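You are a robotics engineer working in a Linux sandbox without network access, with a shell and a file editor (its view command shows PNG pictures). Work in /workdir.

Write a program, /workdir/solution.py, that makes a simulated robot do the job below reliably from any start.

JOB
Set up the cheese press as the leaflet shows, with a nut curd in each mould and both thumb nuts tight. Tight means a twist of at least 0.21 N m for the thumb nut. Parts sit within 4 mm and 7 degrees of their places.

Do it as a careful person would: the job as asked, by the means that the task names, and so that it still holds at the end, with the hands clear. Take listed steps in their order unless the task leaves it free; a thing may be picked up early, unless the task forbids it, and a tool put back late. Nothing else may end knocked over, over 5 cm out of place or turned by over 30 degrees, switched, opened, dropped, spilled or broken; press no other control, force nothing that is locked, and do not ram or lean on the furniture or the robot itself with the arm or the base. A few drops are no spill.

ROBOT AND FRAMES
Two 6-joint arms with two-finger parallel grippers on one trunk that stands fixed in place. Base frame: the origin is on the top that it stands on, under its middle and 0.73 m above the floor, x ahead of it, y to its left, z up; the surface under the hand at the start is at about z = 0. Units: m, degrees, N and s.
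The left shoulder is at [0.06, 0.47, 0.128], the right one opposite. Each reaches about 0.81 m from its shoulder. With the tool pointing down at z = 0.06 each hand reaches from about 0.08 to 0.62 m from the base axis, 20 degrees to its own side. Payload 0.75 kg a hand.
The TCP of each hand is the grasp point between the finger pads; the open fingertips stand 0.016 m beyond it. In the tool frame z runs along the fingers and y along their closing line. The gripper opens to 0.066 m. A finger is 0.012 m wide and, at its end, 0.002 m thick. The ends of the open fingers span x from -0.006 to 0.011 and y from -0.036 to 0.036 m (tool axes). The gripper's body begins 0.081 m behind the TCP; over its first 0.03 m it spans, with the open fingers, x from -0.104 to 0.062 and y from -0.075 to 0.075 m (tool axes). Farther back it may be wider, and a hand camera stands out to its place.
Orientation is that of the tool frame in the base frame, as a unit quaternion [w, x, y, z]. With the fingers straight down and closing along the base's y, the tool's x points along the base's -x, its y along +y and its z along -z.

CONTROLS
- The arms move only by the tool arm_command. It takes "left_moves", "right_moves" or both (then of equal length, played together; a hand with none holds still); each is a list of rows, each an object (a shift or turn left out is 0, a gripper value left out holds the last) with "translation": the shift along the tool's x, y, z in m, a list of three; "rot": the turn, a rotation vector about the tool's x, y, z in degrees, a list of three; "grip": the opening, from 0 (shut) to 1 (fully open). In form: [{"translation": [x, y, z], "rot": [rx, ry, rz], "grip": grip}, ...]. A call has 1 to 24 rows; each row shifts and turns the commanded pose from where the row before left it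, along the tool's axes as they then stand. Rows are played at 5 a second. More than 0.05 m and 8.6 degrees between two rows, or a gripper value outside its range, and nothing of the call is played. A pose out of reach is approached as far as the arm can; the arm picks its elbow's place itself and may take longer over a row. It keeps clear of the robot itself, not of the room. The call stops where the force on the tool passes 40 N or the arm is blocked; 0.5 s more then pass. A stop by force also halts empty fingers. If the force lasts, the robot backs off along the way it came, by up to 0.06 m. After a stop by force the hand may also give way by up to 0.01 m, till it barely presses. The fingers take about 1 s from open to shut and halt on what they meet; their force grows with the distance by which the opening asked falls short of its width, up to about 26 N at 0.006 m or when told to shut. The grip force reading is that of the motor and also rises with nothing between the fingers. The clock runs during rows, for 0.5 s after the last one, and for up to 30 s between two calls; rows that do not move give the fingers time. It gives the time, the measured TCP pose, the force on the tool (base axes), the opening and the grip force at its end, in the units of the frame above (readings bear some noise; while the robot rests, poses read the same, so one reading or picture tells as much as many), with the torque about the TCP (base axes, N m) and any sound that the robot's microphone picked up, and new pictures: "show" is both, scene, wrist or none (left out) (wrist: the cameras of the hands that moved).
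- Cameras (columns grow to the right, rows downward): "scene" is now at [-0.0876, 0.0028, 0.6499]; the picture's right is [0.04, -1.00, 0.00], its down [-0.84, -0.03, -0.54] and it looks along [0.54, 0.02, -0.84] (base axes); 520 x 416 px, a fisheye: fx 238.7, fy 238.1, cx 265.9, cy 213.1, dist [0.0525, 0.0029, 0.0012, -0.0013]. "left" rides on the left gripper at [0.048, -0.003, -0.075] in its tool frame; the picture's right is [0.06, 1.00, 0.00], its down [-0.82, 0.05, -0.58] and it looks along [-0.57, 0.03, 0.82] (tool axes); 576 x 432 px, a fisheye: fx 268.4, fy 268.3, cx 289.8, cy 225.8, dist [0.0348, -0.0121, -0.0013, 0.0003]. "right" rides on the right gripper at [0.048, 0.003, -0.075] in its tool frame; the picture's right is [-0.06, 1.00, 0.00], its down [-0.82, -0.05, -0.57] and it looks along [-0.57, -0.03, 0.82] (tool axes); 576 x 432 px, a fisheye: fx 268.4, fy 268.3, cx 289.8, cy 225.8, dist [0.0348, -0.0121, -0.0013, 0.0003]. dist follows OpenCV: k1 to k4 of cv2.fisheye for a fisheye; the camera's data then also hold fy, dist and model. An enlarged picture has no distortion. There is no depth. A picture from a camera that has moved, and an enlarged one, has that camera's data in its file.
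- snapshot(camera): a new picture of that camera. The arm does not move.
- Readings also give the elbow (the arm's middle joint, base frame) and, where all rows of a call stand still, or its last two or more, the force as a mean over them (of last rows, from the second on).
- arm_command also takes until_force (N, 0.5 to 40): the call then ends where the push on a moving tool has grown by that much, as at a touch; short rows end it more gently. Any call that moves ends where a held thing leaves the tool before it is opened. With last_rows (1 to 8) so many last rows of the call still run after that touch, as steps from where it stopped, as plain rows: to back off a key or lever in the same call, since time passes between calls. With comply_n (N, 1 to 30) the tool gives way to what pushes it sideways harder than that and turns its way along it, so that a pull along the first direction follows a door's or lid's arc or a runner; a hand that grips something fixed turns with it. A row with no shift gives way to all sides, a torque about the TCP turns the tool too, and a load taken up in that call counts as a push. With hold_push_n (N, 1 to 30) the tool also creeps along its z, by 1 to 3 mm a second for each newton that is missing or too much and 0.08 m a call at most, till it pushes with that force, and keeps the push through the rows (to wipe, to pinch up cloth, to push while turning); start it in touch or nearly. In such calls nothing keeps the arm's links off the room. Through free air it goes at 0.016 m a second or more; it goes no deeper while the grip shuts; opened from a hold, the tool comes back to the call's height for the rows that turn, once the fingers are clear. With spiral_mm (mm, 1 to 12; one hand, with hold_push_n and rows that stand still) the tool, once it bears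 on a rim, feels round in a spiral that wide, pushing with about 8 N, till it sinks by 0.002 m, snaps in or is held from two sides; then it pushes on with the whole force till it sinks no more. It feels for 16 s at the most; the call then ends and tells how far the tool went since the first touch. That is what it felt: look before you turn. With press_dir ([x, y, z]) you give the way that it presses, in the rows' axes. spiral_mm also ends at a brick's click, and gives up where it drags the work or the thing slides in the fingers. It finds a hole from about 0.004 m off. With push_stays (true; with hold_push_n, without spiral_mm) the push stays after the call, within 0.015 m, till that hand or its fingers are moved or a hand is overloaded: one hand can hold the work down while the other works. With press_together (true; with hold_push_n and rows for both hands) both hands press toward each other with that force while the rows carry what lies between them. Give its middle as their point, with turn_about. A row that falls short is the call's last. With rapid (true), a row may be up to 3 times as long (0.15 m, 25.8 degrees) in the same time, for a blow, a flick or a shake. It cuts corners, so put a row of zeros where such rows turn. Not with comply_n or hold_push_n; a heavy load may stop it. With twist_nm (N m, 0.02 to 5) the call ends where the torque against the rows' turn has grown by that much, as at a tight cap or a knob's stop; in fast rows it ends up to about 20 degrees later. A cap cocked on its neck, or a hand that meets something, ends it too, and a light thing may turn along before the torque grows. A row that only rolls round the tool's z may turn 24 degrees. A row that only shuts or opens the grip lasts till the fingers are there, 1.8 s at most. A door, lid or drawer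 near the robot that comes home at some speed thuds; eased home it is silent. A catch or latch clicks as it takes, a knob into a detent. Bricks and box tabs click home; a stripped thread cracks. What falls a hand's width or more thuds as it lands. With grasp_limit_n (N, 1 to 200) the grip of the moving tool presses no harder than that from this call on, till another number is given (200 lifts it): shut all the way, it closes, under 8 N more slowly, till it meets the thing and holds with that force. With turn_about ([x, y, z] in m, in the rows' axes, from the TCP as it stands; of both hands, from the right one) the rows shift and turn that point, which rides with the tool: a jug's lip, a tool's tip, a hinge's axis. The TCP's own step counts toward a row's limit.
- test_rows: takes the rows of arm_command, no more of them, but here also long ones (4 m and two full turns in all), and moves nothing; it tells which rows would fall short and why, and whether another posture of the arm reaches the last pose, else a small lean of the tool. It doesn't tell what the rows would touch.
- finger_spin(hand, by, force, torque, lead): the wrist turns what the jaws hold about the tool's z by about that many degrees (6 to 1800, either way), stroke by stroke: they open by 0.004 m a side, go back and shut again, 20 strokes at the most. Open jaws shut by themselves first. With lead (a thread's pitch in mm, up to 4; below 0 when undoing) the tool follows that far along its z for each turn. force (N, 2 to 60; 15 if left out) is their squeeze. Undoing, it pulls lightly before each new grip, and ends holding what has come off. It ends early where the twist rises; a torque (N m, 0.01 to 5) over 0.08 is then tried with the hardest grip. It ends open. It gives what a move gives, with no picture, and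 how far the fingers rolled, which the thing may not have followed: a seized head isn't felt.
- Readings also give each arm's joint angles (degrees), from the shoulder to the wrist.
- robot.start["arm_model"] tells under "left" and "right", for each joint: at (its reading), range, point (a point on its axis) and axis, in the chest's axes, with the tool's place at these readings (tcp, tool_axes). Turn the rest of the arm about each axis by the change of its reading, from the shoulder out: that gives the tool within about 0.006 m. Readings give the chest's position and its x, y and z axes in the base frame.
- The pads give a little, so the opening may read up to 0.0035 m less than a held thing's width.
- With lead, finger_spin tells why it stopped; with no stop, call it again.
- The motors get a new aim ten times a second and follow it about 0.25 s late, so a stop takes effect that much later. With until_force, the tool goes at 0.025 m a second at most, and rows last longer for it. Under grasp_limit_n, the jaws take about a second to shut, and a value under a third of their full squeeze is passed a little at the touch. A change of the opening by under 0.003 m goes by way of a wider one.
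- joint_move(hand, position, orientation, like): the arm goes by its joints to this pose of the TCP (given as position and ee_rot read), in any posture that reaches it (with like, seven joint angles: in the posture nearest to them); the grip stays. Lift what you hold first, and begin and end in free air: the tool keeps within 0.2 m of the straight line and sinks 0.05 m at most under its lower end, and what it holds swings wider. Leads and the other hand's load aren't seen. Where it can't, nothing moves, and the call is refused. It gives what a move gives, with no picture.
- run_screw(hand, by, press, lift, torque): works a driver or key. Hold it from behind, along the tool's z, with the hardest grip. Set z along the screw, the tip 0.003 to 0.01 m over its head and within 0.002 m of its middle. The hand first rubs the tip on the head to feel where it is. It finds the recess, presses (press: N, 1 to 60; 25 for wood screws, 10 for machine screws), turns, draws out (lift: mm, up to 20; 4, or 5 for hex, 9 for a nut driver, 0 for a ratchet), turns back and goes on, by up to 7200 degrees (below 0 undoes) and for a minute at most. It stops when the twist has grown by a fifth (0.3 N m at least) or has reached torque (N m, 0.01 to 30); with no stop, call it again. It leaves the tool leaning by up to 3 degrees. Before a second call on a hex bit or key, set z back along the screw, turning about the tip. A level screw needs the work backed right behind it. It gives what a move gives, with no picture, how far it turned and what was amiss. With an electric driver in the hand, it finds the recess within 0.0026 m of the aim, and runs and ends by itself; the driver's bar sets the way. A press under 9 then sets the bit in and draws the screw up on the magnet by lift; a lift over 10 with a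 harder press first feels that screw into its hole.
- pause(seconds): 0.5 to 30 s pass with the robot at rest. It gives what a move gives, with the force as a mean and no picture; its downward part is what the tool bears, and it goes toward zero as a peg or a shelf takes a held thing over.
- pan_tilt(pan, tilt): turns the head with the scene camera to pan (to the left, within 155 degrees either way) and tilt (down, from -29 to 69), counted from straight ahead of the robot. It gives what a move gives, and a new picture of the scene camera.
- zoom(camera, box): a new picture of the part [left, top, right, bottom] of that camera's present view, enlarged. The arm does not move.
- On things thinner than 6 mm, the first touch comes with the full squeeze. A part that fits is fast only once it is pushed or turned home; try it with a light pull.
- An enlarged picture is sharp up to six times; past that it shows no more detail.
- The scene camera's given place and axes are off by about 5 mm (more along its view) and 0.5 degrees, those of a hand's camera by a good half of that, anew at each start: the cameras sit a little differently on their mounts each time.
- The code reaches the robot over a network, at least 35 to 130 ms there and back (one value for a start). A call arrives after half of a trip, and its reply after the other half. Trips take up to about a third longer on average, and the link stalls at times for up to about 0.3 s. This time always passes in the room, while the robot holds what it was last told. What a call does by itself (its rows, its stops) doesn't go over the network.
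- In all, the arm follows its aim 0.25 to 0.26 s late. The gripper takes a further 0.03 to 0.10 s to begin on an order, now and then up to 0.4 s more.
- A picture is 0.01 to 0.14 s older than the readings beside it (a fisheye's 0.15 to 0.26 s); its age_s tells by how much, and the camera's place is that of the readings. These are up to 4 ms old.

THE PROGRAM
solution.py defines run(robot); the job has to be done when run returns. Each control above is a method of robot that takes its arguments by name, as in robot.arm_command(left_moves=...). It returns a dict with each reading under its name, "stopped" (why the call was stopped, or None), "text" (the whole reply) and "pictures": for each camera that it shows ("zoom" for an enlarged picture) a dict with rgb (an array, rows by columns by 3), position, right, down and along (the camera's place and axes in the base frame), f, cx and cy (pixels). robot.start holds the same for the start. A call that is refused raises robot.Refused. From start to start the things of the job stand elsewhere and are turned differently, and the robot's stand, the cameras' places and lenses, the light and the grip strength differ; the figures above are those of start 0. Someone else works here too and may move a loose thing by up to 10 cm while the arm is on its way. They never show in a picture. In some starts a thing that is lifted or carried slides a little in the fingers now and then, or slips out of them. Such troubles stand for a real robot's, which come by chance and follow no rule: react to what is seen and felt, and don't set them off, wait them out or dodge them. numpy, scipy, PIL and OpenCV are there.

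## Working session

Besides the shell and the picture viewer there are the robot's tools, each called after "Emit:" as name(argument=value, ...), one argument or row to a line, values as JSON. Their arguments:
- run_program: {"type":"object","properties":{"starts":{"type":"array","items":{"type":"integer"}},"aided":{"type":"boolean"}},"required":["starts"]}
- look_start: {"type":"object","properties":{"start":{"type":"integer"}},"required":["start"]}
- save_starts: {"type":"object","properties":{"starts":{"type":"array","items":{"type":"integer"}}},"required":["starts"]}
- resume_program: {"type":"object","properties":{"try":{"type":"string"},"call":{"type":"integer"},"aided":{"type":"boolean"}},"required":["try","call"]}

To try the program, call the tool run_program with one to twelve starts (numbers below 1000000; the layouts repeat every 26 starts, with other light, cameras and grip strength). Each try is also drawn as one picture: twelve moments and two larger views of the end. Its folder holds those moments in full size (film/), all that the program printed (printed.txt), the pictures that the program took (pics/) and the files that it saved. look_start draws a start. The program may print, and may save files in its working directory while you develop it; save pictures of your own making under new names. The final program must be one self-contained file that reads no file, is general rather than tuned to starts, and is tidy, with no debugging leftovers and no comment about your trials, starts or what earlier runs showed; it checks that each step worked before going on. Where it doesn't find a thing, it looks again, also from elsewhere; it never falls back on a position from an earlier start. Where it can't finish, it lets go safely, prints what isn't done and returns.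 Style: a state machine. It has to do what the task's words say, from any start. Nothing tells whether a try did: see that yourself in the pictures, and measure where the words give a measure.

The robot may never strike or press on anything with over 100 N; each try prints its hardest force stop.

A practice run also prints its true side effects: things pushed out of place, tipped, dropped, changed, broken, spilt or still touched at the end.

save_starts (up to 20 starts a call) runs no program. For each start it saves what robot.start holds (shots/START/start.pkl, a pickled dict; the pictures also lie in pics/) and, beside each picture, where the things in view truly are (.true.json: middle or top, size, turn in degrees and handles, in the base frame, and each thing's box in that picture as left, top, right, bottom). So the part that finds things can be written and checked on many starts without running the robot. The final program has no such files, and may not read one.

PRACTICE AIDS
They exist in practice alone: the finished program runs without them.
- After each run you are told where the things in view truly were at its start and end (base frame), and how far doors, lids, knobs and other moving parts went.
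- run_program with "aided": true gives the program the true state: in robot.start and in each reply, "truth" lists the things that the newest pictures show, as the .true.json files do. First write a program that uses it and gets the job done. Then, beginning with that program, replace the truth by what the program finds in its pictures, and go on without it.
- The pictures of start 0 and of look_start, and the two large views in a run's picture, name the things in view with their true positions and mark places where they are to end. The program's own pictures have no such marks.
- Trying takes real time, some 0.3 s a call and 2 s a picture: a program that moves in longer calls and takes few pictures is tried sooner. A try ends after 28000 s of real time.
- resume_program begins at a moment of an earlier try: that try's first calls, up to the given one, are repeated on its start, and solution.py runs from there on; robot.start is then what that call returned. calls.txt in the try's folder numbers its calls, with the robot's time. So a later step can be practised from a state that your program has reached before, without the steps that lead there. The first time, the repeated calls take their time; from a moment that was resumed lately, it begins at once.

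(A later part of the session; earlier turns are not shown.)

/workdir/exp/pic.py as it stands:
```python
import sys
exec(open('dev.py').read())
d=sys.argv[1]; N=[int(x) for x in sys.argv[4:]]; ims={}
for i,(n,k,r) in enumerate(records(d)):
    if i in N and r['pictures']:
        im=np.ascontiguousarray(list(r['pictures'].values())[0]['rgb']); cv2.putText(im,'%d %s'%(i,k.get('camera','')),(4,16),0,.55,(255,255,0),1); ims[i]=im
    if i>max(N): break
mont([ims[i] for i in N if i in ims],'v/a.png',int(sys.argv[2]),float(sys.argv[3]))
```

Emit:
run_program(
  starts=[78,80,82,84,85,88],
)

```text
start 78: the program ran to its end; ended at 1401 s after 989 calls; force stops 0; side effects: none; picture: runs/030_start78/film.png
truly, at the start (base frame, m): press base middle [0.244, -0.188, 0.083], turned -100.0 degrees; drain disc middle [0.209, 0.179, 0.015], turned 125.0 degrees; drain disc middle [0.31, -0.369, 0.015], turned 46.0 degrees; cheese mould middle [0.418, 0.256, 0.035], turned -14.0 degrees; cheese mould middle [0.527, -0.401, 0.025], turned 159.0 degrees; nut curd middle [0.294, 0.003, 0.024], turned -63.0 degrees; nut curd middle [0.204, -0.019, 0.024], turned -178.0 degrees; wooden follower middle [0.373, 0.183, 0.028], turned 84.0 degrees; wooden follower middle [0.207, -0.44, 0.028], turned -165.0 degrees; press spring middle [0.459, -0.044, 0.022], turned 65.0 degrees; press spring middle [0.398, -0.402, 0.022], turned 111.0 degrees; cross bar middle [0.41, -0.067, 0.016], turned 91.0 degrees; thumb nut middle [0.311, 0.247, 0.018], turned -25.0 degrees; thumb nut middle [0.34, -0.474, 0.01], turned -155.0 degrees; green prep board middle [0.342, -0.102, 0.005], turned -91.0 degrees; cream cloth middle [0.357, 0.4, 0.009], its own corners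 [[0.234, 0.305, 0.001], [0.241, 0.456, 0.001], [0.479, 0.5, 0.001], [0.478, 0.34, 0.001]], 43% lying open
truly, at the end (base frame, m): press base middle [0.244, -0.188, 0.083], turned -100.0 degrees; cheese mould middle [0.237, -0.229, 0.051], turned 15.0 degrees; cheese mould middle [0.252, -0.148, 0.051], turned -127.0 degrees; wooden follower middle [0.252, -0.148, 0.082], turned -118.0 degrees; wooden follower middle [0.238, -0.228, 0.082], turned -142.0 degrees; press spring middle [0.261, -0.091, 0.124], turned -78.0 degrees; press spring middle [0.227, -0.286, 0.124], turned 91.0 degrees; cross bar middle [0.244, -0.189, 0.106], turned 80.0 degrees; thumb nut middle [0.262, -0.09, 0.151], turned 85.0 degrees; thumb nut middle [0.227, -0.287, 0.151], turned -175.0 degrees; cream cloth middle [0.357, 0.4, 0.009], its own corners [[0.234, 0.305, 0.001], [0.241, 0.456, 0.001], [0.479, 0.5, 0.001], [0.478, 0.34, 0.001]], 43% lying open; red cloth middle [0.339, -0.614, 0.005], its own corners [[0.474, -0.544, 0.001], [0.467, -0.689, 0.001], [0.217, -0.715, 0.001], [0.209, -0.578, 0.001]], 56% lying open; green prep board middle [0.342, -0.101, 0.005], turned -91.0 degrees
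Setback in carry: DROP disc
Setback in carry: DROP disc
Setback in carry: DROP mould
Setback in carry: DROP curd
Setback in reach: the right arm falls short of its aim
Setback in carry: DROP follower
Setback in carry: DROP follower
Setback in carry: DROP bar
Setback in carry: DROP spring
ALL PLACED

start 80: the program ran to its end; ended at 669 s after 508 calls; force stops 0; side effects: none; picture: runs/030_start80/film.png
truly, at the start (base frame, m): press base middle [0.298, -0.059, 0.083], turned -91.0 degrees; drain disc middle [0.136, 0.12, 0.005], turned 21.0 degrees; drain disc middle [0.282, -0.338, 0.015], turned 115.0 degrees; cheese mould middle [0.429, 0.157, 0.035], turned 109.0 degrees; cheese mould middle [0.405, -0.406, 0.035], turned 124.0 degrees; nut curd middle [0.349, 0.226, 0.024], turned 14.0 degrees; nut curd middle [0.172, -0.125, 0.021], turned 62.0 degrees; wooden follower middle [0.282, 0.274, 0.028], turned 172.0 degrees; wooden follower middle [0.205, -0.304, 0.028], turned -14.0 degrees; press spring middle [0.289, 0.141, 0.022], turned -127.0 degrees; press spring middle [0.163, -0.016, 0.008], turned -91.0 degrees; cross bar middle [0.418, -0.062, 0.016], turned -91.0 degrees; thumb nut middle [0.497, 0.291, 0.018], turned -75.0 degrees; thumb nut middle [0.47, -0.141, 0.018], turned -3.0 degrees; green prep board middle [0.343, -0.06, 0.005], turned -91.0 degrees; cream cloth middle [0.357, 0.45, 0.009], its own corners [[0.234, 0.355, 0.001], [0.241, 0.506, 0.001], [0.479, 0.551, 0.001], [0.478, 0.39, 0.001]], 43% lying open
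truly, at the end (base frame, m): press base middle [0.298, -0.059, 0.083], turned -91.0 degrees; cheese mould middle [0.297, -0.1, 0.051], turned 103.0 degrees; cheese mould middle [0.298, -0.017, 0.051], turned 115.0 degrees; nut curd middle [0.296, -0.099, 0.05], turned 142.0 degrees; wooden follower middle [0.298, -0.017, 0.082], turned -179.0 degrees; wooden follower middle [0.298, -0.099, 0.082], turned -88.0 degrees; press spring middle [0.289, 0.141, 0.022], turned -127.0 degrees; press spring middle [0.163, -0.016, 0.008], turned -91.0 degrees; cross bar middle [0.365, -0.051, 0.016], turned -88.0 degrees; thumb nut middle [0.497, 0.291, 0.018], turned -75.0 degrees; thumb nut middle [0.47, -0.141, 0.018], turned -3.0 degrees; cream cloth middle [0.357, 0.45, 0.009], its own corners [[0.234, 0.355, 0.001], [0.241, 0.506, 0.001], [0.479, 0.551, 0.001], [0.478, 0.39, 0.001]], 43% lying open; red cloth middle [0.34, -0.564, 0.005], its own corners [[0.475, -0.494, 0.001], [0.468, -0.639, 0.001], [0.217, -0.665, 0.001], [0.21, -0.528, 0.001]], 56% lying open; green prep board middle [0.343, -0.06, 0.005], turned -91.0 degrees
Setback in carry: DROP disc
Setback in carry: DROP curd
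Setback in carry: DROP follower
Setback in carry: DROP bar
Setback in prepare: there is no way to take a bar to the press
Setback in prepare: there is no way to take a bar to the press
Setback in prepare: there is no way to take a bar to the press
Setback in prepare: there is no way to take a bar to the press
Not done: 1 x bar to be put on the press; 2 x spring to be put on the press; 2 x nut to be put on the press; 2 x nut to be tightened

start 82: the program crashed; ended at 1071 s after 668 calls; force stops 0; side effects: none; picture: runs/030_start82/film.png
truly, at the start (base frame, m): press base middle [0.305, -0.06, 0.083], turned -90.0 degrees; drain disc middle [0.204, 0.262, 0.015], turned 158.0 degrees; drain disc middle [0.271, -0.344, 0.015], turned 12.0 degrees; cheese mould middle [0.341, 0.288, 0.035], turned 168.0 degrees; cheese mould middle [0.509, -0.428, 0.03], turned -102.0 degrees; nut curd middle [0.421, 0.059, 0.024], turned 27.0 degrees; nut curd middle [0.178, -0.091, 0.021], turned -79.0 degrees; wooden follower middle [0.489, 0.228, 0.028], turned -167.0 degrees; wooden follower middle [0.191, -0.364, 0.028], turned -153.0 degrees; press spring middle [0.167, 0.027, 0.012], turned 131.0 degrees; press spring middle [0.392, -0.417, 0.022], turned -158.0 degrees; cross bar middle [0.42, -0.171, 0.016], turned -105.0 degrees; thumb nut middle [0.262, 0.106, 0.018], turned 71.0 degrees; thumb nut middle [0.242, -0.248, 0.018], turned -91.0 degrees; green prep board middle [0.35, -0.06, 0.005], turned -90.0 degrees; leaflet middle [0.623, -0.06, 0.133], turned -90.0 degrees
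truly, at the end (base frame, m): press base middle [0.305, -0.06, 0.083], turned -90.0 degrees; cheese mould middle [0.305, -0.101, 0.051], turned 159.0 degrees; cheese mould middle [0.305, -0.016, 0.051], turned -108.0 degrees; wooden follower middle [0.306, -0.016, 0.082], turned -158.0 degrees; wooden follower middle [0.305, -0.1, 0.082], turned 161.0 degrees; press spring middle [0.167, 0.027, 0.012], turned 131.0 degrees; press spring middle [0.392, -0.417, 0.022], turned -158.0 degrees; cross bar middle [0.305, -0.06, 0.111], turned -90.0 degrees; thumb nut middle [0.262, 0.106, 0.018], turned 71.0 degrees; thumb nut middle [0.242, -0.248, 0.018], turned -91.0 degrees; cream cloth middle [0.357, 0.45, 0.009], its own corners [[0.234, 0.355, 0.001], [0.241, 0.506, 0.001], [0.479, 0.55, 0.001], [0.478, 0.39, 0.001]], 43% lying open; red cloth middle [0.339, -0.564, 0.005], its own corners [[0.474, -0.494, 0.001], [0.467, -0.639, 0.001], [0.217, -0.665, 0.001], [0.209, -0.528, 0.001]], 56% lying open; green prep board middle [0.35, -0.06, 0.005], turned -90.0 degrees
Setback in carry: DROP disc
Setback in carry: DROP mould
Setback in carry: DROP curd
Setback in carry: DROP curd
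Setback in carry: DROP follower
Setback in reach: the follower is no longer where it was
Setback in reach: the follower is no longer where it was
Setback in reach: the follower is no longer where it was
Setback in carry: DROP bar
Setback in prepare: there is no way to take a bar to the press
CRASH IndexError('list index out of range')

start 84: the program ran to its end; ended at 1303 s after 897 calls; force stops 0; side effects: none; picture: runs/030_start84/film.png
truly, at the start (base frame, m): press base middle [0.283, 0.055, 0.083], turned -80.0 degrees; drain disc middle [0.179, 0.285, 0.012], turned 142.0 degrees; drain disc middle [0.178, -0.282, 0.012], turned 86.0 degrees; cheese mould middle [0.299, 0.283, 0.035], turned 89.0 degrees; cheese mould middle [0.536, -0.343, 0.03], turned -31.0 degrees; nut curd middle [0.161, 0.178, 0.014], turned -145.0 degrees; nut curd middle [0.158, -0.101, 0.014], turned 153.0 degrees; wooden follower middle [0.395, 0.152, 0.028], turned -88.0 degrees; wooden follower middle [0.43, -0.265, 0.028], turned -27.0 degrees; press spring middle [0.338, 0.369, 0.012], turned 130.0 degrees; press spring middle [0.309, -0.178, 0.022], turned -59.0 degrees; cross bar middle [0.425, -0.01, 0.016], turned -90.0 degrees; thumb nut middle [0.498, 0.325, 0.018], turned -4.0 degrees; thumb nut middle [0.347, -0.124, 0.018], turned 86.0 degrees; red cloth middle [0.339, -0.514, 0.005], its own corners [[0.474, -0.444, 0.001], [0.467, -0.589, 0.001], [0.217, -0.615, 0.001], [0.209, -0.478, 0.001]], 56% lying open; cream cloth middle [0.357, 0.5, 0.009], its own corners [[0.234, 0.405, 0.001], [0.241, 0.556, 0.001], [0.479, 0.6, 0.001], [0.478, 0.44, 0.001]], 43% lying open
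truly, at the end (base frame, m): press base middle [0.283, 0.055, 0.083], turned -80.0 degrees; cheese mould middle [0.29, 0.013, 0.051], turned 95.0 degrees; cheese mould middle [0.275, 0.096, 0.051], turned 29.0 degrees; wooden follower middle [0.275, 0.096, 0.082], turned -103.0 degrees; wooden follower middle [0.29, 0.014, 0.082], turned -9.0 degrees; press spring middle [0.266, 0.153, 0.124], turned 171.0 degrees; press spring middle [0.299, -0.043, 0.124], turned -39.0 degrees; cross bar middle [0.283, 0.054, 0.106], turned -81.0 degrees; thumb nut middle [0.266, 0.154, 0.151], turned 48.0 degrees; thumb nut middle [0.3, -0.044, 0.151], turned 72.0 degrees; cream cloth middle [0.357, 0.5, 0.009], its own corners [[0.234, 0.405, 0.001], [0.241, 0.556, 0.001], [0.479, 0.6, 0.001], [0.478, 0.44, 0.001]], 43% lying open; red cloth middle [0.339, -0.514, 0.005], its own corners [[0.474, -0.444, 0.001], [0.467, -0.589, 0.001], [0.217, -0.615, 0.001], [0.209, -0.478, 0.001]], 56% lying open
Setback in carry: DROP disc
Setback in reach: the mould is no longer where it was
Setback in carry: DROP mould
Setback in carry: DROP follower
Setback in carry: DROP follower
Setback in carry: DROP spring
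Setback in carry: DROP spring
Setback in carry: DROP nut
Setback in carry: DROP nut
ALL PLACED

start 85: the program ran to its end; ended at 1373 s after 1045 calls; force stops 0; side effects: none; picture: runs/030_start85/film.png
truly, at the start (base frame, m): press base middle [0.293, -0.146, 0.083], turned 41.0 degrees; drain disc middle [0.405, 0.06, 0.015], turned 45.0 degrees; drain disc middle [0.184, -0.319, 0.013], turned -155.0 degrees; cheese mould middle [0.166, 0.056, 0.03], turned 74.0 degrees; cheese mould middle [0.375, -0.37, 0.035], turned 134.0 degrees; nut curd middle [0.523, 0.184, 0.02], turned 78.0 degrees; nut curd middle [0.176, -0.39, 0.02], turned 1.0 degrees; wooden follower middle [0.324, 0.207, 0.028], turned 22.0 degrees; wooden follower middle [0.22, -0.461, 0.028], turned 168.0 degrees; press spring middle [0.405, 0.271, 0.008], turned 2.0 degrees; press spring middle [0.482, -0.327, 0.022], turned -151.0 degrees; cross bar middle [0.477, -0.127, 0.016], turned -100.0 degrees; thumb nut middle [0.178, 0.2, 0.01], turned 25.0 degrees; thumb nut middle [0.462, -0.435, 0.018], turned 69.0 degrees; red cloth middle [0.339, -0.614, 0.005], its own corners [[0.474, -0.544, 0.001], [0.467, -0.689, 0.001], [0.217, -0.715, 0.001], [0.209, -0.578, 0.001]], 56% lying open; green prep board middle [0.35, -0.11, 0.005], turned -90.0 degrees
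truly, at the end (base frame, m): press base middle [0.293, -0.146, 0.083], turned 41.0 degrees; cheese mould middle [0.263, -0.173, 0.051], turned 73.0 degrees; cheese mould middle [0.325, -0.118, 0.051], turned 76.0 degrees; wooden follower middle [0.326, -0.118, 0.082], turned 72.0 degrees; wooden follower middle [0.264, -0.173, 0.082], turned 135.0 degrees; press spring middle [0.369, -0.081, 0.124], turned -167.0 degrees; press spring middle [0.218, -0.21, 0.124], turned -11.0 degrees; cross bar middle [0.293, -0.146, 0.106], turned -140.0 degrees; thumb nut middle [0.369, -0.081, 0.151], turned 32.0 degrees; thumb nut middle [0.217, -0.211, 0.151], turned 18.0 degrees; cream cloth middle [0.357, 0.4, 0.009], its own corners [[0.234, 0.305, 0.001], [0.241, 0.456, 0.001], [0.479, 0.5, 0.001], [0.478, 0.34, 0.001]], 43% lying open; red cloth middle [0.339, -0.614, 0.005], its own corners [[0.474, -0.544, 0.001], [0.467, -0.689, 0.001], [0.217, -0.715, 0.001], [0.209, -0.578, 0.001]], 56% lying open; green prep board middle [0.35, -0.11, 0.005], turned -90.0 degrees; leaflet middle [0.623, -0.11, 0.133], turned -90.0 degrees
Setback in carry: DROP mould
Setback in carry: the left arm stopped in row 1 (left hand): the held thing left the tool; the commanded pose is now the measured one
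Setback in reach: the curd is no longer where it was
Setback in reach: the curd is no longer where it was
Setback in reach: the fingers do not come down round the curd
Setback in carry: DROP follower
Setback in carry: DROP spring
Setback in reach: the spring is no longer where it was
ALL PLACED

start 88: the program ran to its end; ended at 1126 s after 834 calls; force stops 0; side effects: none; picture: runs/030_start88/film.png
truly, at the start (base frame, m): press base middle [0.305, -0.01, 0.083], turned -90.0 degrees; drain disc middle [0.399, 0.365, 0.011], turned 128.0 degrees; drain disc middle [0.187, -0.344, 0.014], turned -103.0 degrees; cheese mould middle [0.265, 0.317, 0.035], turned 155.0 degrees; cheese mould middle [0.512, -0.367, 0.031], turned -116.0 degrees; nut curd middle [0.36, 0.216, 0.024], turned 26.0 degrees; nut curd middle [0.262, -0.277, 0.024], turned 18.0 degrees; wooden follower middle [0.437, 0.207, 0.028], turned 170.0 degrees; wooden follower middle [0.369, -0.328, 0.028], turned 62.0 degrees; press spring middle [0.173, -0.018, 0.012], turned -162.0 degrees; press spring middle [0.273, -0.345, 0.022], turned 104.0 degrees; cross bar middle [0.425, -0.01, 0.016], turned -90.0 degrees; thumb nut middle [0.497, 0.183, 0.018], turned 2.0 degrees; thumb nut middle [0.179, -0.117, 0.01], turned 147.0 degrees; green prep board middle [0.35, -0.01, 0.005], turned -90.0 degrees; leaflet middle [0.627, -0.02, 0.133], turned -91.0 degrees
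truly, at the end (base frame, m): press base middle [0.305, -0.01, 0.083], turned -90.0 degrees; cheese mould middle [0.305, 0.032, 0.051], turned -30.0 degrees; cheese mould middle [0.304, -0.053, 0.051], turned -125.0 degrees; wooden follower middle [0.306, 0.032, 0.082], turned -160.0 degrees; wooden follower middle [0.305, -0.053, 0.082], turned 52.0 degrees; press spring middle [0.304, 0.09, 0.124], turned -173.0 degrees; press spring middle [0.306, -0.109, 0.124], turned 144.0 degrees; cross bar middle [0.306, -0.01, 0.106], turned -90.0 degrees; thumb nut middle [0.305, 0.09, 0.152], turned 15.0 degrees; thumb nut middle [0.305, -0.11, 0.151], turned -179.0 degrees; cream cloth middle [0.357, 0.5, 0.009], its own corners [[0.234, 0.405, 0.001], [0.241, 0.556, 0.001], [0.479, 0.601, 0.001], [0.478, 0.44, 0.001]], 43% lying open; red cloth middle [0.34, -0.514, 0.005], its own corners [[0.475, -0.444, 0.001], [0.468, -0.589, 0.001], [0.217, -0.615, 0.001], [0.21, -0.478, 0.001]], 56% lying open; green prep board middle [0.35, -0.01, 0.005], turned -90.0 degrees
Setback in carry: DROP disc
Setback in carry: DROP mould
Setback in carry: DROP mould
Setback in reach: the bar is no longer where it was
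Setback in carry: DROP bar
Setback in carry: DROP spring
Setback in reach: the spring is no longer where it was
Setback in carry: DROP nut
ALL PLACED
```

```bash
cd /workdir; sed -n '/DROP follower/,$p' runs/030_start82/log.txt | grep -v -E '^      (align|lower)|seat|^\[' | cut -c1-250 | tail -62
```

```text
   map 6 of 6 [('follower', 387, -279, 35, 0)]
== follower ('follower', -1) right cost -0.3 at [ 387.1 -278.8   17. ] tilt 1 pitch 0 x 3 spot None
!! Setback in reach: the follower is no longer where it was | all:0.68/333[0.3,0.3,-0.3] follower:0.28/99[0.,,0.5,-0.,]
   map 6 of 6 [('follower', 393, -282, 28, 0)]
== follower ('follower', -1) right cost -0.3 at [ 392.6 -282.2   10.1] tilt 0 pitch 0 x 3 spot None
!! Setback in reach: the follower is no longer where it was | all:0.59/213[0.2,-0.2,0.4] follower:0.28/90[-1.8,1.6,0.,]
   map 6 of 6 [('follower', 387, -279, 35, 0)]
== follower ('follower', -1) right cost 0.0 at [ 387.1 -278.8   17. ] tilt 1 pitch 0 x 3 spot None
   part 509 off [  3.8  -1.  -45.5] all:0.68/342[-0.1,0.5,-0.3] follower:0.44/91[-3.4,1.,,0.,] col0.77
   part 511 off [  1.5  -0.8 -24.9] all:0.70/316[-0.,,0.4,0.5] follower:0.46/129[-0.4,0.7,0.,] col0.58
   part 513 off [-0.8 -0.2 -5.7] all:0.72/292[-0.3,-0.4,-0.5] follower:0.50/129[-0.1,-0.,,0.,] col0.51
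   part 515 off [-1.   1.1 -0.8] all:0.70/265[0.7,0.3,0.6] follower:0.48/130[0.1,0.1,-0.1] col0.52
   held 518 w 22.5 [ 3.9 -0.2 33.3] [1.6 0.3] all:0.80/182[0.1,0.1,0.2] follower:0.58/93[0.3,-0.3,2.1]
   meas 520 rel [-0.4 -0.2 46.4] tilt [0.5 0.1] miss 0.4 held [ 4.  -0.1 32.8] all:0.81/410[-0.5,0.1,-1.,] follower:0.55/94[-0.,-0.1,0.5] press:0.74/351[0.,-0.2,-0.2] mould:0.78/74[0.,-0.,-0.]
   meas 528 rel [ 0.  -0.6 14.6] tilt [0.2 0.2] miss 0.6 held [ 4.1 -0.1 32.6] all:0.81/430[0.,,0.,-0.2] follower:0.56/94[-0.1,-0.,,0.2] press:0.75/365[-0.,-0.,-0.2] mould:0.65/83[-0.,-0.1,-0.,]
   end 537 rel [ 1.  -0.9 -1. ] tilt [-1.3  0.4] held [ 3.7 -0.  32.6] all:0.81/424[0.3,0.3,0.2] follower:0.50/93[-0.1,-0.1,-0.,]
   map 5 of 5 []
== bar ('bar', 0) right cost -0.0 at [ 418.2 -170.5   10.1] tilt 0 pitch 0 x 3 spot None
   part 553 off [ -0.5   0.3 -45.6] all:0.86/221[0.1,-0.8,1.2] bar:0.94/136[-0.1,-0.7,0.2] col0.85
   part 555 off [ -1.2   0.7 -17.9] all:0.88/198[0.2,-0.,,1.,] bar:0.95/144[-0.,-0.3,0.,] col0.82
   part 557 off [-1.4  0.5 -4.3] all:0.91/176[0.3,0.4,0.4] bar:0.95/140[0.1,0.2,-0.2] col0.82
   part 559 off [-0.7  0.8 -0.1] all:0.92/172[0.1,-0.1,0.2] bar:0.94/133[0.,-0.1,-0.1] col0.77
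   held 562 w 29.0 [ 2.7 -0.  18.6] [ 0. -0.] all:0.87/100[-0.5,0.6,0.6] bar:0.95/119[0.2,0.7,-0.2]
!! Setback in carry: DROP bar | 
   map 5 of 5 [('bar', 390, -126, 16, 0)]
== bar ('bar', 0) right cost 1.8 at [ 390.4 -126.1   10.1] tilt 0 pitch 0 x 28 spot None
   part 583 off [ -0.8   0.2 -46. ] all:0.85/265[0.2,-1.1,-0.5] bar:0.96/128[0.,-0.5,-0.,] col0.80
   part 585 off [  0.4   0.2 -18.1] all:0.82/211[-0.3,0.1,0.3] bar:0.95/137[-0.,-0.2,0.1] col0.81
   part 587 off [-0.1 -0.  -4.7] all:0.83/194[0.3,-0.4,0.4] bar:0.95/135[0.2,0.2,-0.2] col0.76
   part 589 off [-0.4  0.5  0.3] all:0.83/191[0.1,-0.3,0.1] bar:0.94/133[0.1,0.2,-0.2] col0.76
   held 592 w 29.0 [28.  -0.  18.2] [0. 0.] all:0.82/122[-1.1,0.4,-0.1] bar:0.95/113[0.1,0.4,-0.2]
   meas 599 rel [-1.2 -0.5 75.8] tilt [ 0.3 -0. ] yaw -0.05 miss 1.4 held [28. -0. 18.] all:0.89/80[0.5,-0.1,-1.4] bar:0.95/113[-0.,-0.,,0.1] all:0.78/247[1.,-0.2,0.8] press:0.79/924[0.2,0.2,-0.1] press:0.78/1058[0.8,-1.6,1.3] bar:0.80/618[1.,,0.,-0.
   meas 609 rel [ 0.4  0.5 52.2] tilt [ 0.5 -0.3] yaw -0.05 miss 0.7 held [28.1 -0.1 18.2] all:0.88/132[-1.2,0.,-1.,] bar:0.97/113[0.,-0.1,-0.1] all:0.78/247[0.7,-0.1,0.5] press:0.78/889[0.2,0.2,-0.2] press:0.78/932[0.8,-1.8,1.2] bar:0.81/673[-0.7,0.
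   end 627 rel [-1.2 -0.   5. ] tilt [ 5.1 -0.2] yaw -0.03 held [29.   0.  15.9] all:0.81/209[-0.2,0.3,-0.7] bar:0.92/100[-0.,-0.5,0.,]
   map 5 of 5 [('bar', 374, -71, 16, 0)]
!! Setback in prepare: there is no way to take a bar to the press | nut:0.72/222[-0.1,-0.,,0.,] nut:0.71/135[-0.1,0.,,0.,] nut:0.70/140[-0.1,0.1,0.,] nut:0.62/142[-0.,,0.1,0.,] nut:0.58/142[-0.,-0.,0.] nut:0.62/142[-0.,0.,0.] nut:0.69/142[-0.,-0.,0.]
   map 5 of 6 [('bar', 367, -71, 25, 17)]
Traceback (most recent call last):
  File "solution.py", line 1923, in run
    try: _resume(Rec(robot)) if 'STATE' in globals() else _run(Rec(robot))
                                                          ~~~~^^^^^^^^^^^^
  File "solution.py", line 1816, in run
    Job(robot).run()
    ~~~~~~~~~~~~~~^^
  File "solution.py", line 1397, in run
    state = state()
  File "solution.py", line 1866, in g
    r=f(s,*a,**k)
  File "solution.py", line 1432, in search
    self.table.look_for(steps[0][0], chart)
    ~~~~~~~~~~~~~~~~~~~^^^^^^^^^^^^^^^^^^^^
  File "solution.py", line 1866, in g
    r=f(s,*a,**k)
  File "solution.py", line 756, in look_for
  File "solution.py", line 1865, in g
    if before: before(s,*a,**k)
               ~~~~~~^^^^^^^^^^
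  File "solution.py", line 1899, in <lambda>
IndexError: list index out of range
```

```bash
cd /workdir && sed -n '/held thing left/,/DROP follower/p' runs/030_start85/log.txt | grep -E '==|!!|map|part' | cut -c1-200 | head -40; echo; grep -B6 -A5 '!!.*falls short' runs/030_start78/log.txt | grep -v seat | cut -c1-300
```

```text
!! Setback in carry: the left arm stopped in row 1 (left hand): the held thing left the tool; the commanded pose is now the measured one | 
   map 8 of 9 []
   map 8 of 9 []
   map 8 of 9 []
   map 9 of 9 [('curd', 578, 132, 23, 90)]
== curd ('curd', -1) right cost 9.8 at [ 176.7 -401.1    4.8] tilt 19 pitch 30 x -7 spot None
   part 311 off [  9.5  -0.9 -46.6] all:0.75/153[-0.8,1.6,0.6] curd:0.90/45[-0.2,0.8,-0.1] col0.98
   part 313 off [  3.9   3.  -24.8] all:0.77/94[-0.,-0.2,0.8] curd:0.81/60[-0.,,0.4,0.3] col0.98
   part 315 off [ 0.   0.5 -4.8] all:0.75/73[-0.6,-0.1,0.9] curd:0.80/60[-0.3,-0.1,0.5] col0.98
   part 317 off [-0.4  0.5 -3. ] all:0.79/73[-0.,,0.1,0.3] curd:0.86/60[-0.,,0.,,0.2] col0.98
   part 319 off [-0.2  0.4 -2.6] all:0.84/70[-0.1,0.,,0.,] curd:0.84/60[-0.,,0.,,0.1] col0.98
   part 321 off [ 0.1  0.4 -2.4] all:0.85/70[0.,,0.1,-0.,] curd:0.87/60[0.,0.,-0.] col0.98
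   map 8 of 8 []
== curd ('curd', 1) left cost 32.5 at [570.1 120.6  23. ] tilt 90 pitch 45 x -12 spot None
   part 358 off [-40.5   0.4 -38. ] all:0.63/296[3.5,1.,-0.5] curd:0.67/71[0.4,-0.1,-0.3] col0.70
   part 360 off [-23.4  -1.3 -24.4] all:0.62/295[-0.1,-1.3,-0.7] curd:0.68/80[0.2,-0.6,-0.1] col0.55
!! Setback in reach: the curd is no longer where it was | all:0.59/233[-0.9,-1.2,-0.6] curd:0.00/7[0.,0.,0.]
   map 7 of 8 []
   map 7 of 8 []
   map 7 of 8 []
   map 8 of 8 [('curd', 587, 132, 14, 0)]
== curd ('curd', 1) left cost 13.8 at [586.9 131.5  -0. ] tilt 0 pitch 30 x -7 spot None
   part 404 off [ 25.3  -3.6 -39.8] all:0.63/94[-0.6,2.8,-1.1] curd:0.32/56[-1.8,0.9,-0.,] col0.62
!! Setback in reach: the curd is no longer where it was | all:0.50/90[-0.4,-1.,-0.2] curd:0.22/60[-0.3,-0.3,-0.,]
   map 7 of 8 []
   map 7 of 8 []
   map 7 of 8 []
   map 7 of 8 []
   map 8 of 8 [('curd', 577, 134, 23, 89)]
== curd ('curd', 1) left cost 60.8 at [567.3 124.7  23.1] tilt 90 pitch 58 x 21 spot None
   part 450 off [ 21.5   0.4 -43.2] all:0.60/104[-0.3,-0.7,-0.4] curd:0.73/55[2.8,-0.7,0.1] col0.89
   part 452 off [  6.8   6.5 -18.6] all:0.71/100[0.5,-0.1,0.4] curd:0.70/83[0.1,0.1,-0.,] col0.80
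   part 454 off [  8.5   2.4 -16.3] all:0.72/100[0.1,-0.3,-0.1] curd:0.69/84[0.,,0.,-0.1] col0.89
   part 456 off [  7.7  -0.9 -16.1] all:0.71/101[-0.1,0.1,-0.,] curd:0.71/83[-0.,,0.1,0.1] col0.83
   part 458 off [  6.4  -4.  -11.3] all:0.72/103[0.2,-0.1,0.4] curd:0.70/82[0.1,-0.1,0.1] col0.86
   part 460 off [ 5.7 -2.7 -9.6] all:0.71/105[-0.2,0.2,-0.7] curd:0.68/72[-0.1,0.1,-0.2] col0.80
   part 462 off [ 4.   0.6 -7.7] all:0.71/105[-0.1,-0.1,-1.,] curd:0.66/87[-0.1,-0.,-0.4] col0.83
   part 464 off [ 2.3  0.4 -6.1] all:0.69/106[0.9,-0.4,0.6] curd:0.64/75[0.3,-0.1,0.2] col0.83
!! Setback in reach: the fingers do not come down round the curd | 
   map 7 of 8 []

   map 7 of 7 []
== follower ('follower', -1) right cost 0.5 at [ 213.1 -442.6    9.9] tilt 0 pitch 0 x 3 spot None
[427 683s] reach
   part 430 off [  0.6   2.1 -45.8] all:0.82/211[0.6,-0.3,0.,] follower:0.75/122[-0.,-0.,0.] col0.81
   part 432 off [ -0.3  -0.  -24.5] all:0.80/216[-0.2,0.1,0.4] follower:0.80/132[-0.1,0.,,0.1] col0.68
      TEXT 433 arm_command ["right hand out of reach, approached as far as the arm can: row 4 (row 4: the arm would meet the robot's body; short by 0.004 m and 0.0 degrees)"]
!! Setback in reach: the right arm falls short of its aim | 
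[433 698s] recover
[437 704s] survey
   map 7 of 7 []
== follower ('follower', -1) right cost 0.6 at [ 213.1 -442.5   10. ] tilt 0 pitch 0 x 3 spot None
```

```bash
cd /workdir && sed -n '/meas 609/,/end 627/p' runs/030_start82/log.txt | cut -c1-110 | tail -n +2; python3 exp/pic.py runs/030_start82 3 0.8 509 515 627
```

```text
[609 988s] lower
      lower rel [ 0.1  0.7 50.1] tilt [ 0.7 -0.5] yaw -0.06 F [3.9, 6.9, 3.8]
      lower rel [-0.2  0.7 46.9] tilt [ 0.7 -0.4] yaw 0.02 F [4.9, 7.5, 2.7]
      lower rel [-0.2  0.6 42.3] tilt [ 0.7 -0.4] yaw 0.01 F [4.0, 4.4, 1.3]
      lower rel [-0.3  0.8 36.3] tilt [ 0.7 -0.4] yaw 0.07 F [4.6, 7.7, 1.6]
      lower rel [-0.1  0.6 30.4] tilt [ 0.7 -0.3] yaw 0.05 F [3.7, 7.1, 3.2]
      lower rel [-0.1  0.6 23.8] tilt [ 0.6 -0.3] yaw 0.03 F [6.4, 8.9, 3.8]
      lower rel [-0.3  0.3 19.8] tilt [ 0.6 -0.3] yaw 0.02 F [3.7, 7.0, 3.8]
      lower rel [-0.2  0.3 15.8] tilt [ 0.3 -0.2] yaw 0.17 F [4.2, 5.9, 6.9]
      lower rel [-0.4  0.1 11.3] tilt [ 0.2 -0.1] yaw 0.16 F [3.6, 6.6, 5.3]
      lower rel [-0.   0.2  6.6] tilt [ 0. -0.] yaw 0.14 F [3.3, 5.1, 6.4]
      lower STIR rel [1.0] tilt
      lower rel [-0.   0.3  6.3] tilt [ 0.  -0.2] yaw 0.14 F [-0.4, -1.0, 1.6]
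      lower rel [-0.4  0.1  5.4] tilt [ 0.  -0.2] yaw 0.14 F [3.1, 4.3, 6.7]
      lower STIR rel [1.5] tilt
      lower rel [-0.3 -0.1  3.5] tilt [0.1 0.1] yaw 0.14 F [-0.7, -3.4, -0.8]
      lower STIR rel [2.0] tilt
      lower rel [-0.3 -0.   3.3] tilt [ 0. -0.] yaw 0.14 F [-1.5, -5.1, -2.6]
      lower rel [-0.3  0.1  3.2] tilt [ 0.  -0.2] yaw 0.14 F [-0.7, -1.6, 1.1]
      lower rel [-0.3  0.   3. ] tilt [ 0.  -0.2] yaw 0.14 F [1.8, 1.5, 6.5]
      lower rel [-0.2 -0.   2.3] tilt [-0.1 -0.1] yaw 0.13 F [2.8, 2.2, 12.3]
   end 627 rel [-1.2 -0.   5. ] tilt [ 5.1 -0.2] yaw -0.03 held [29.   0.  15.9] all:0.81/209[-0.2,0.3,-0.7] b
```

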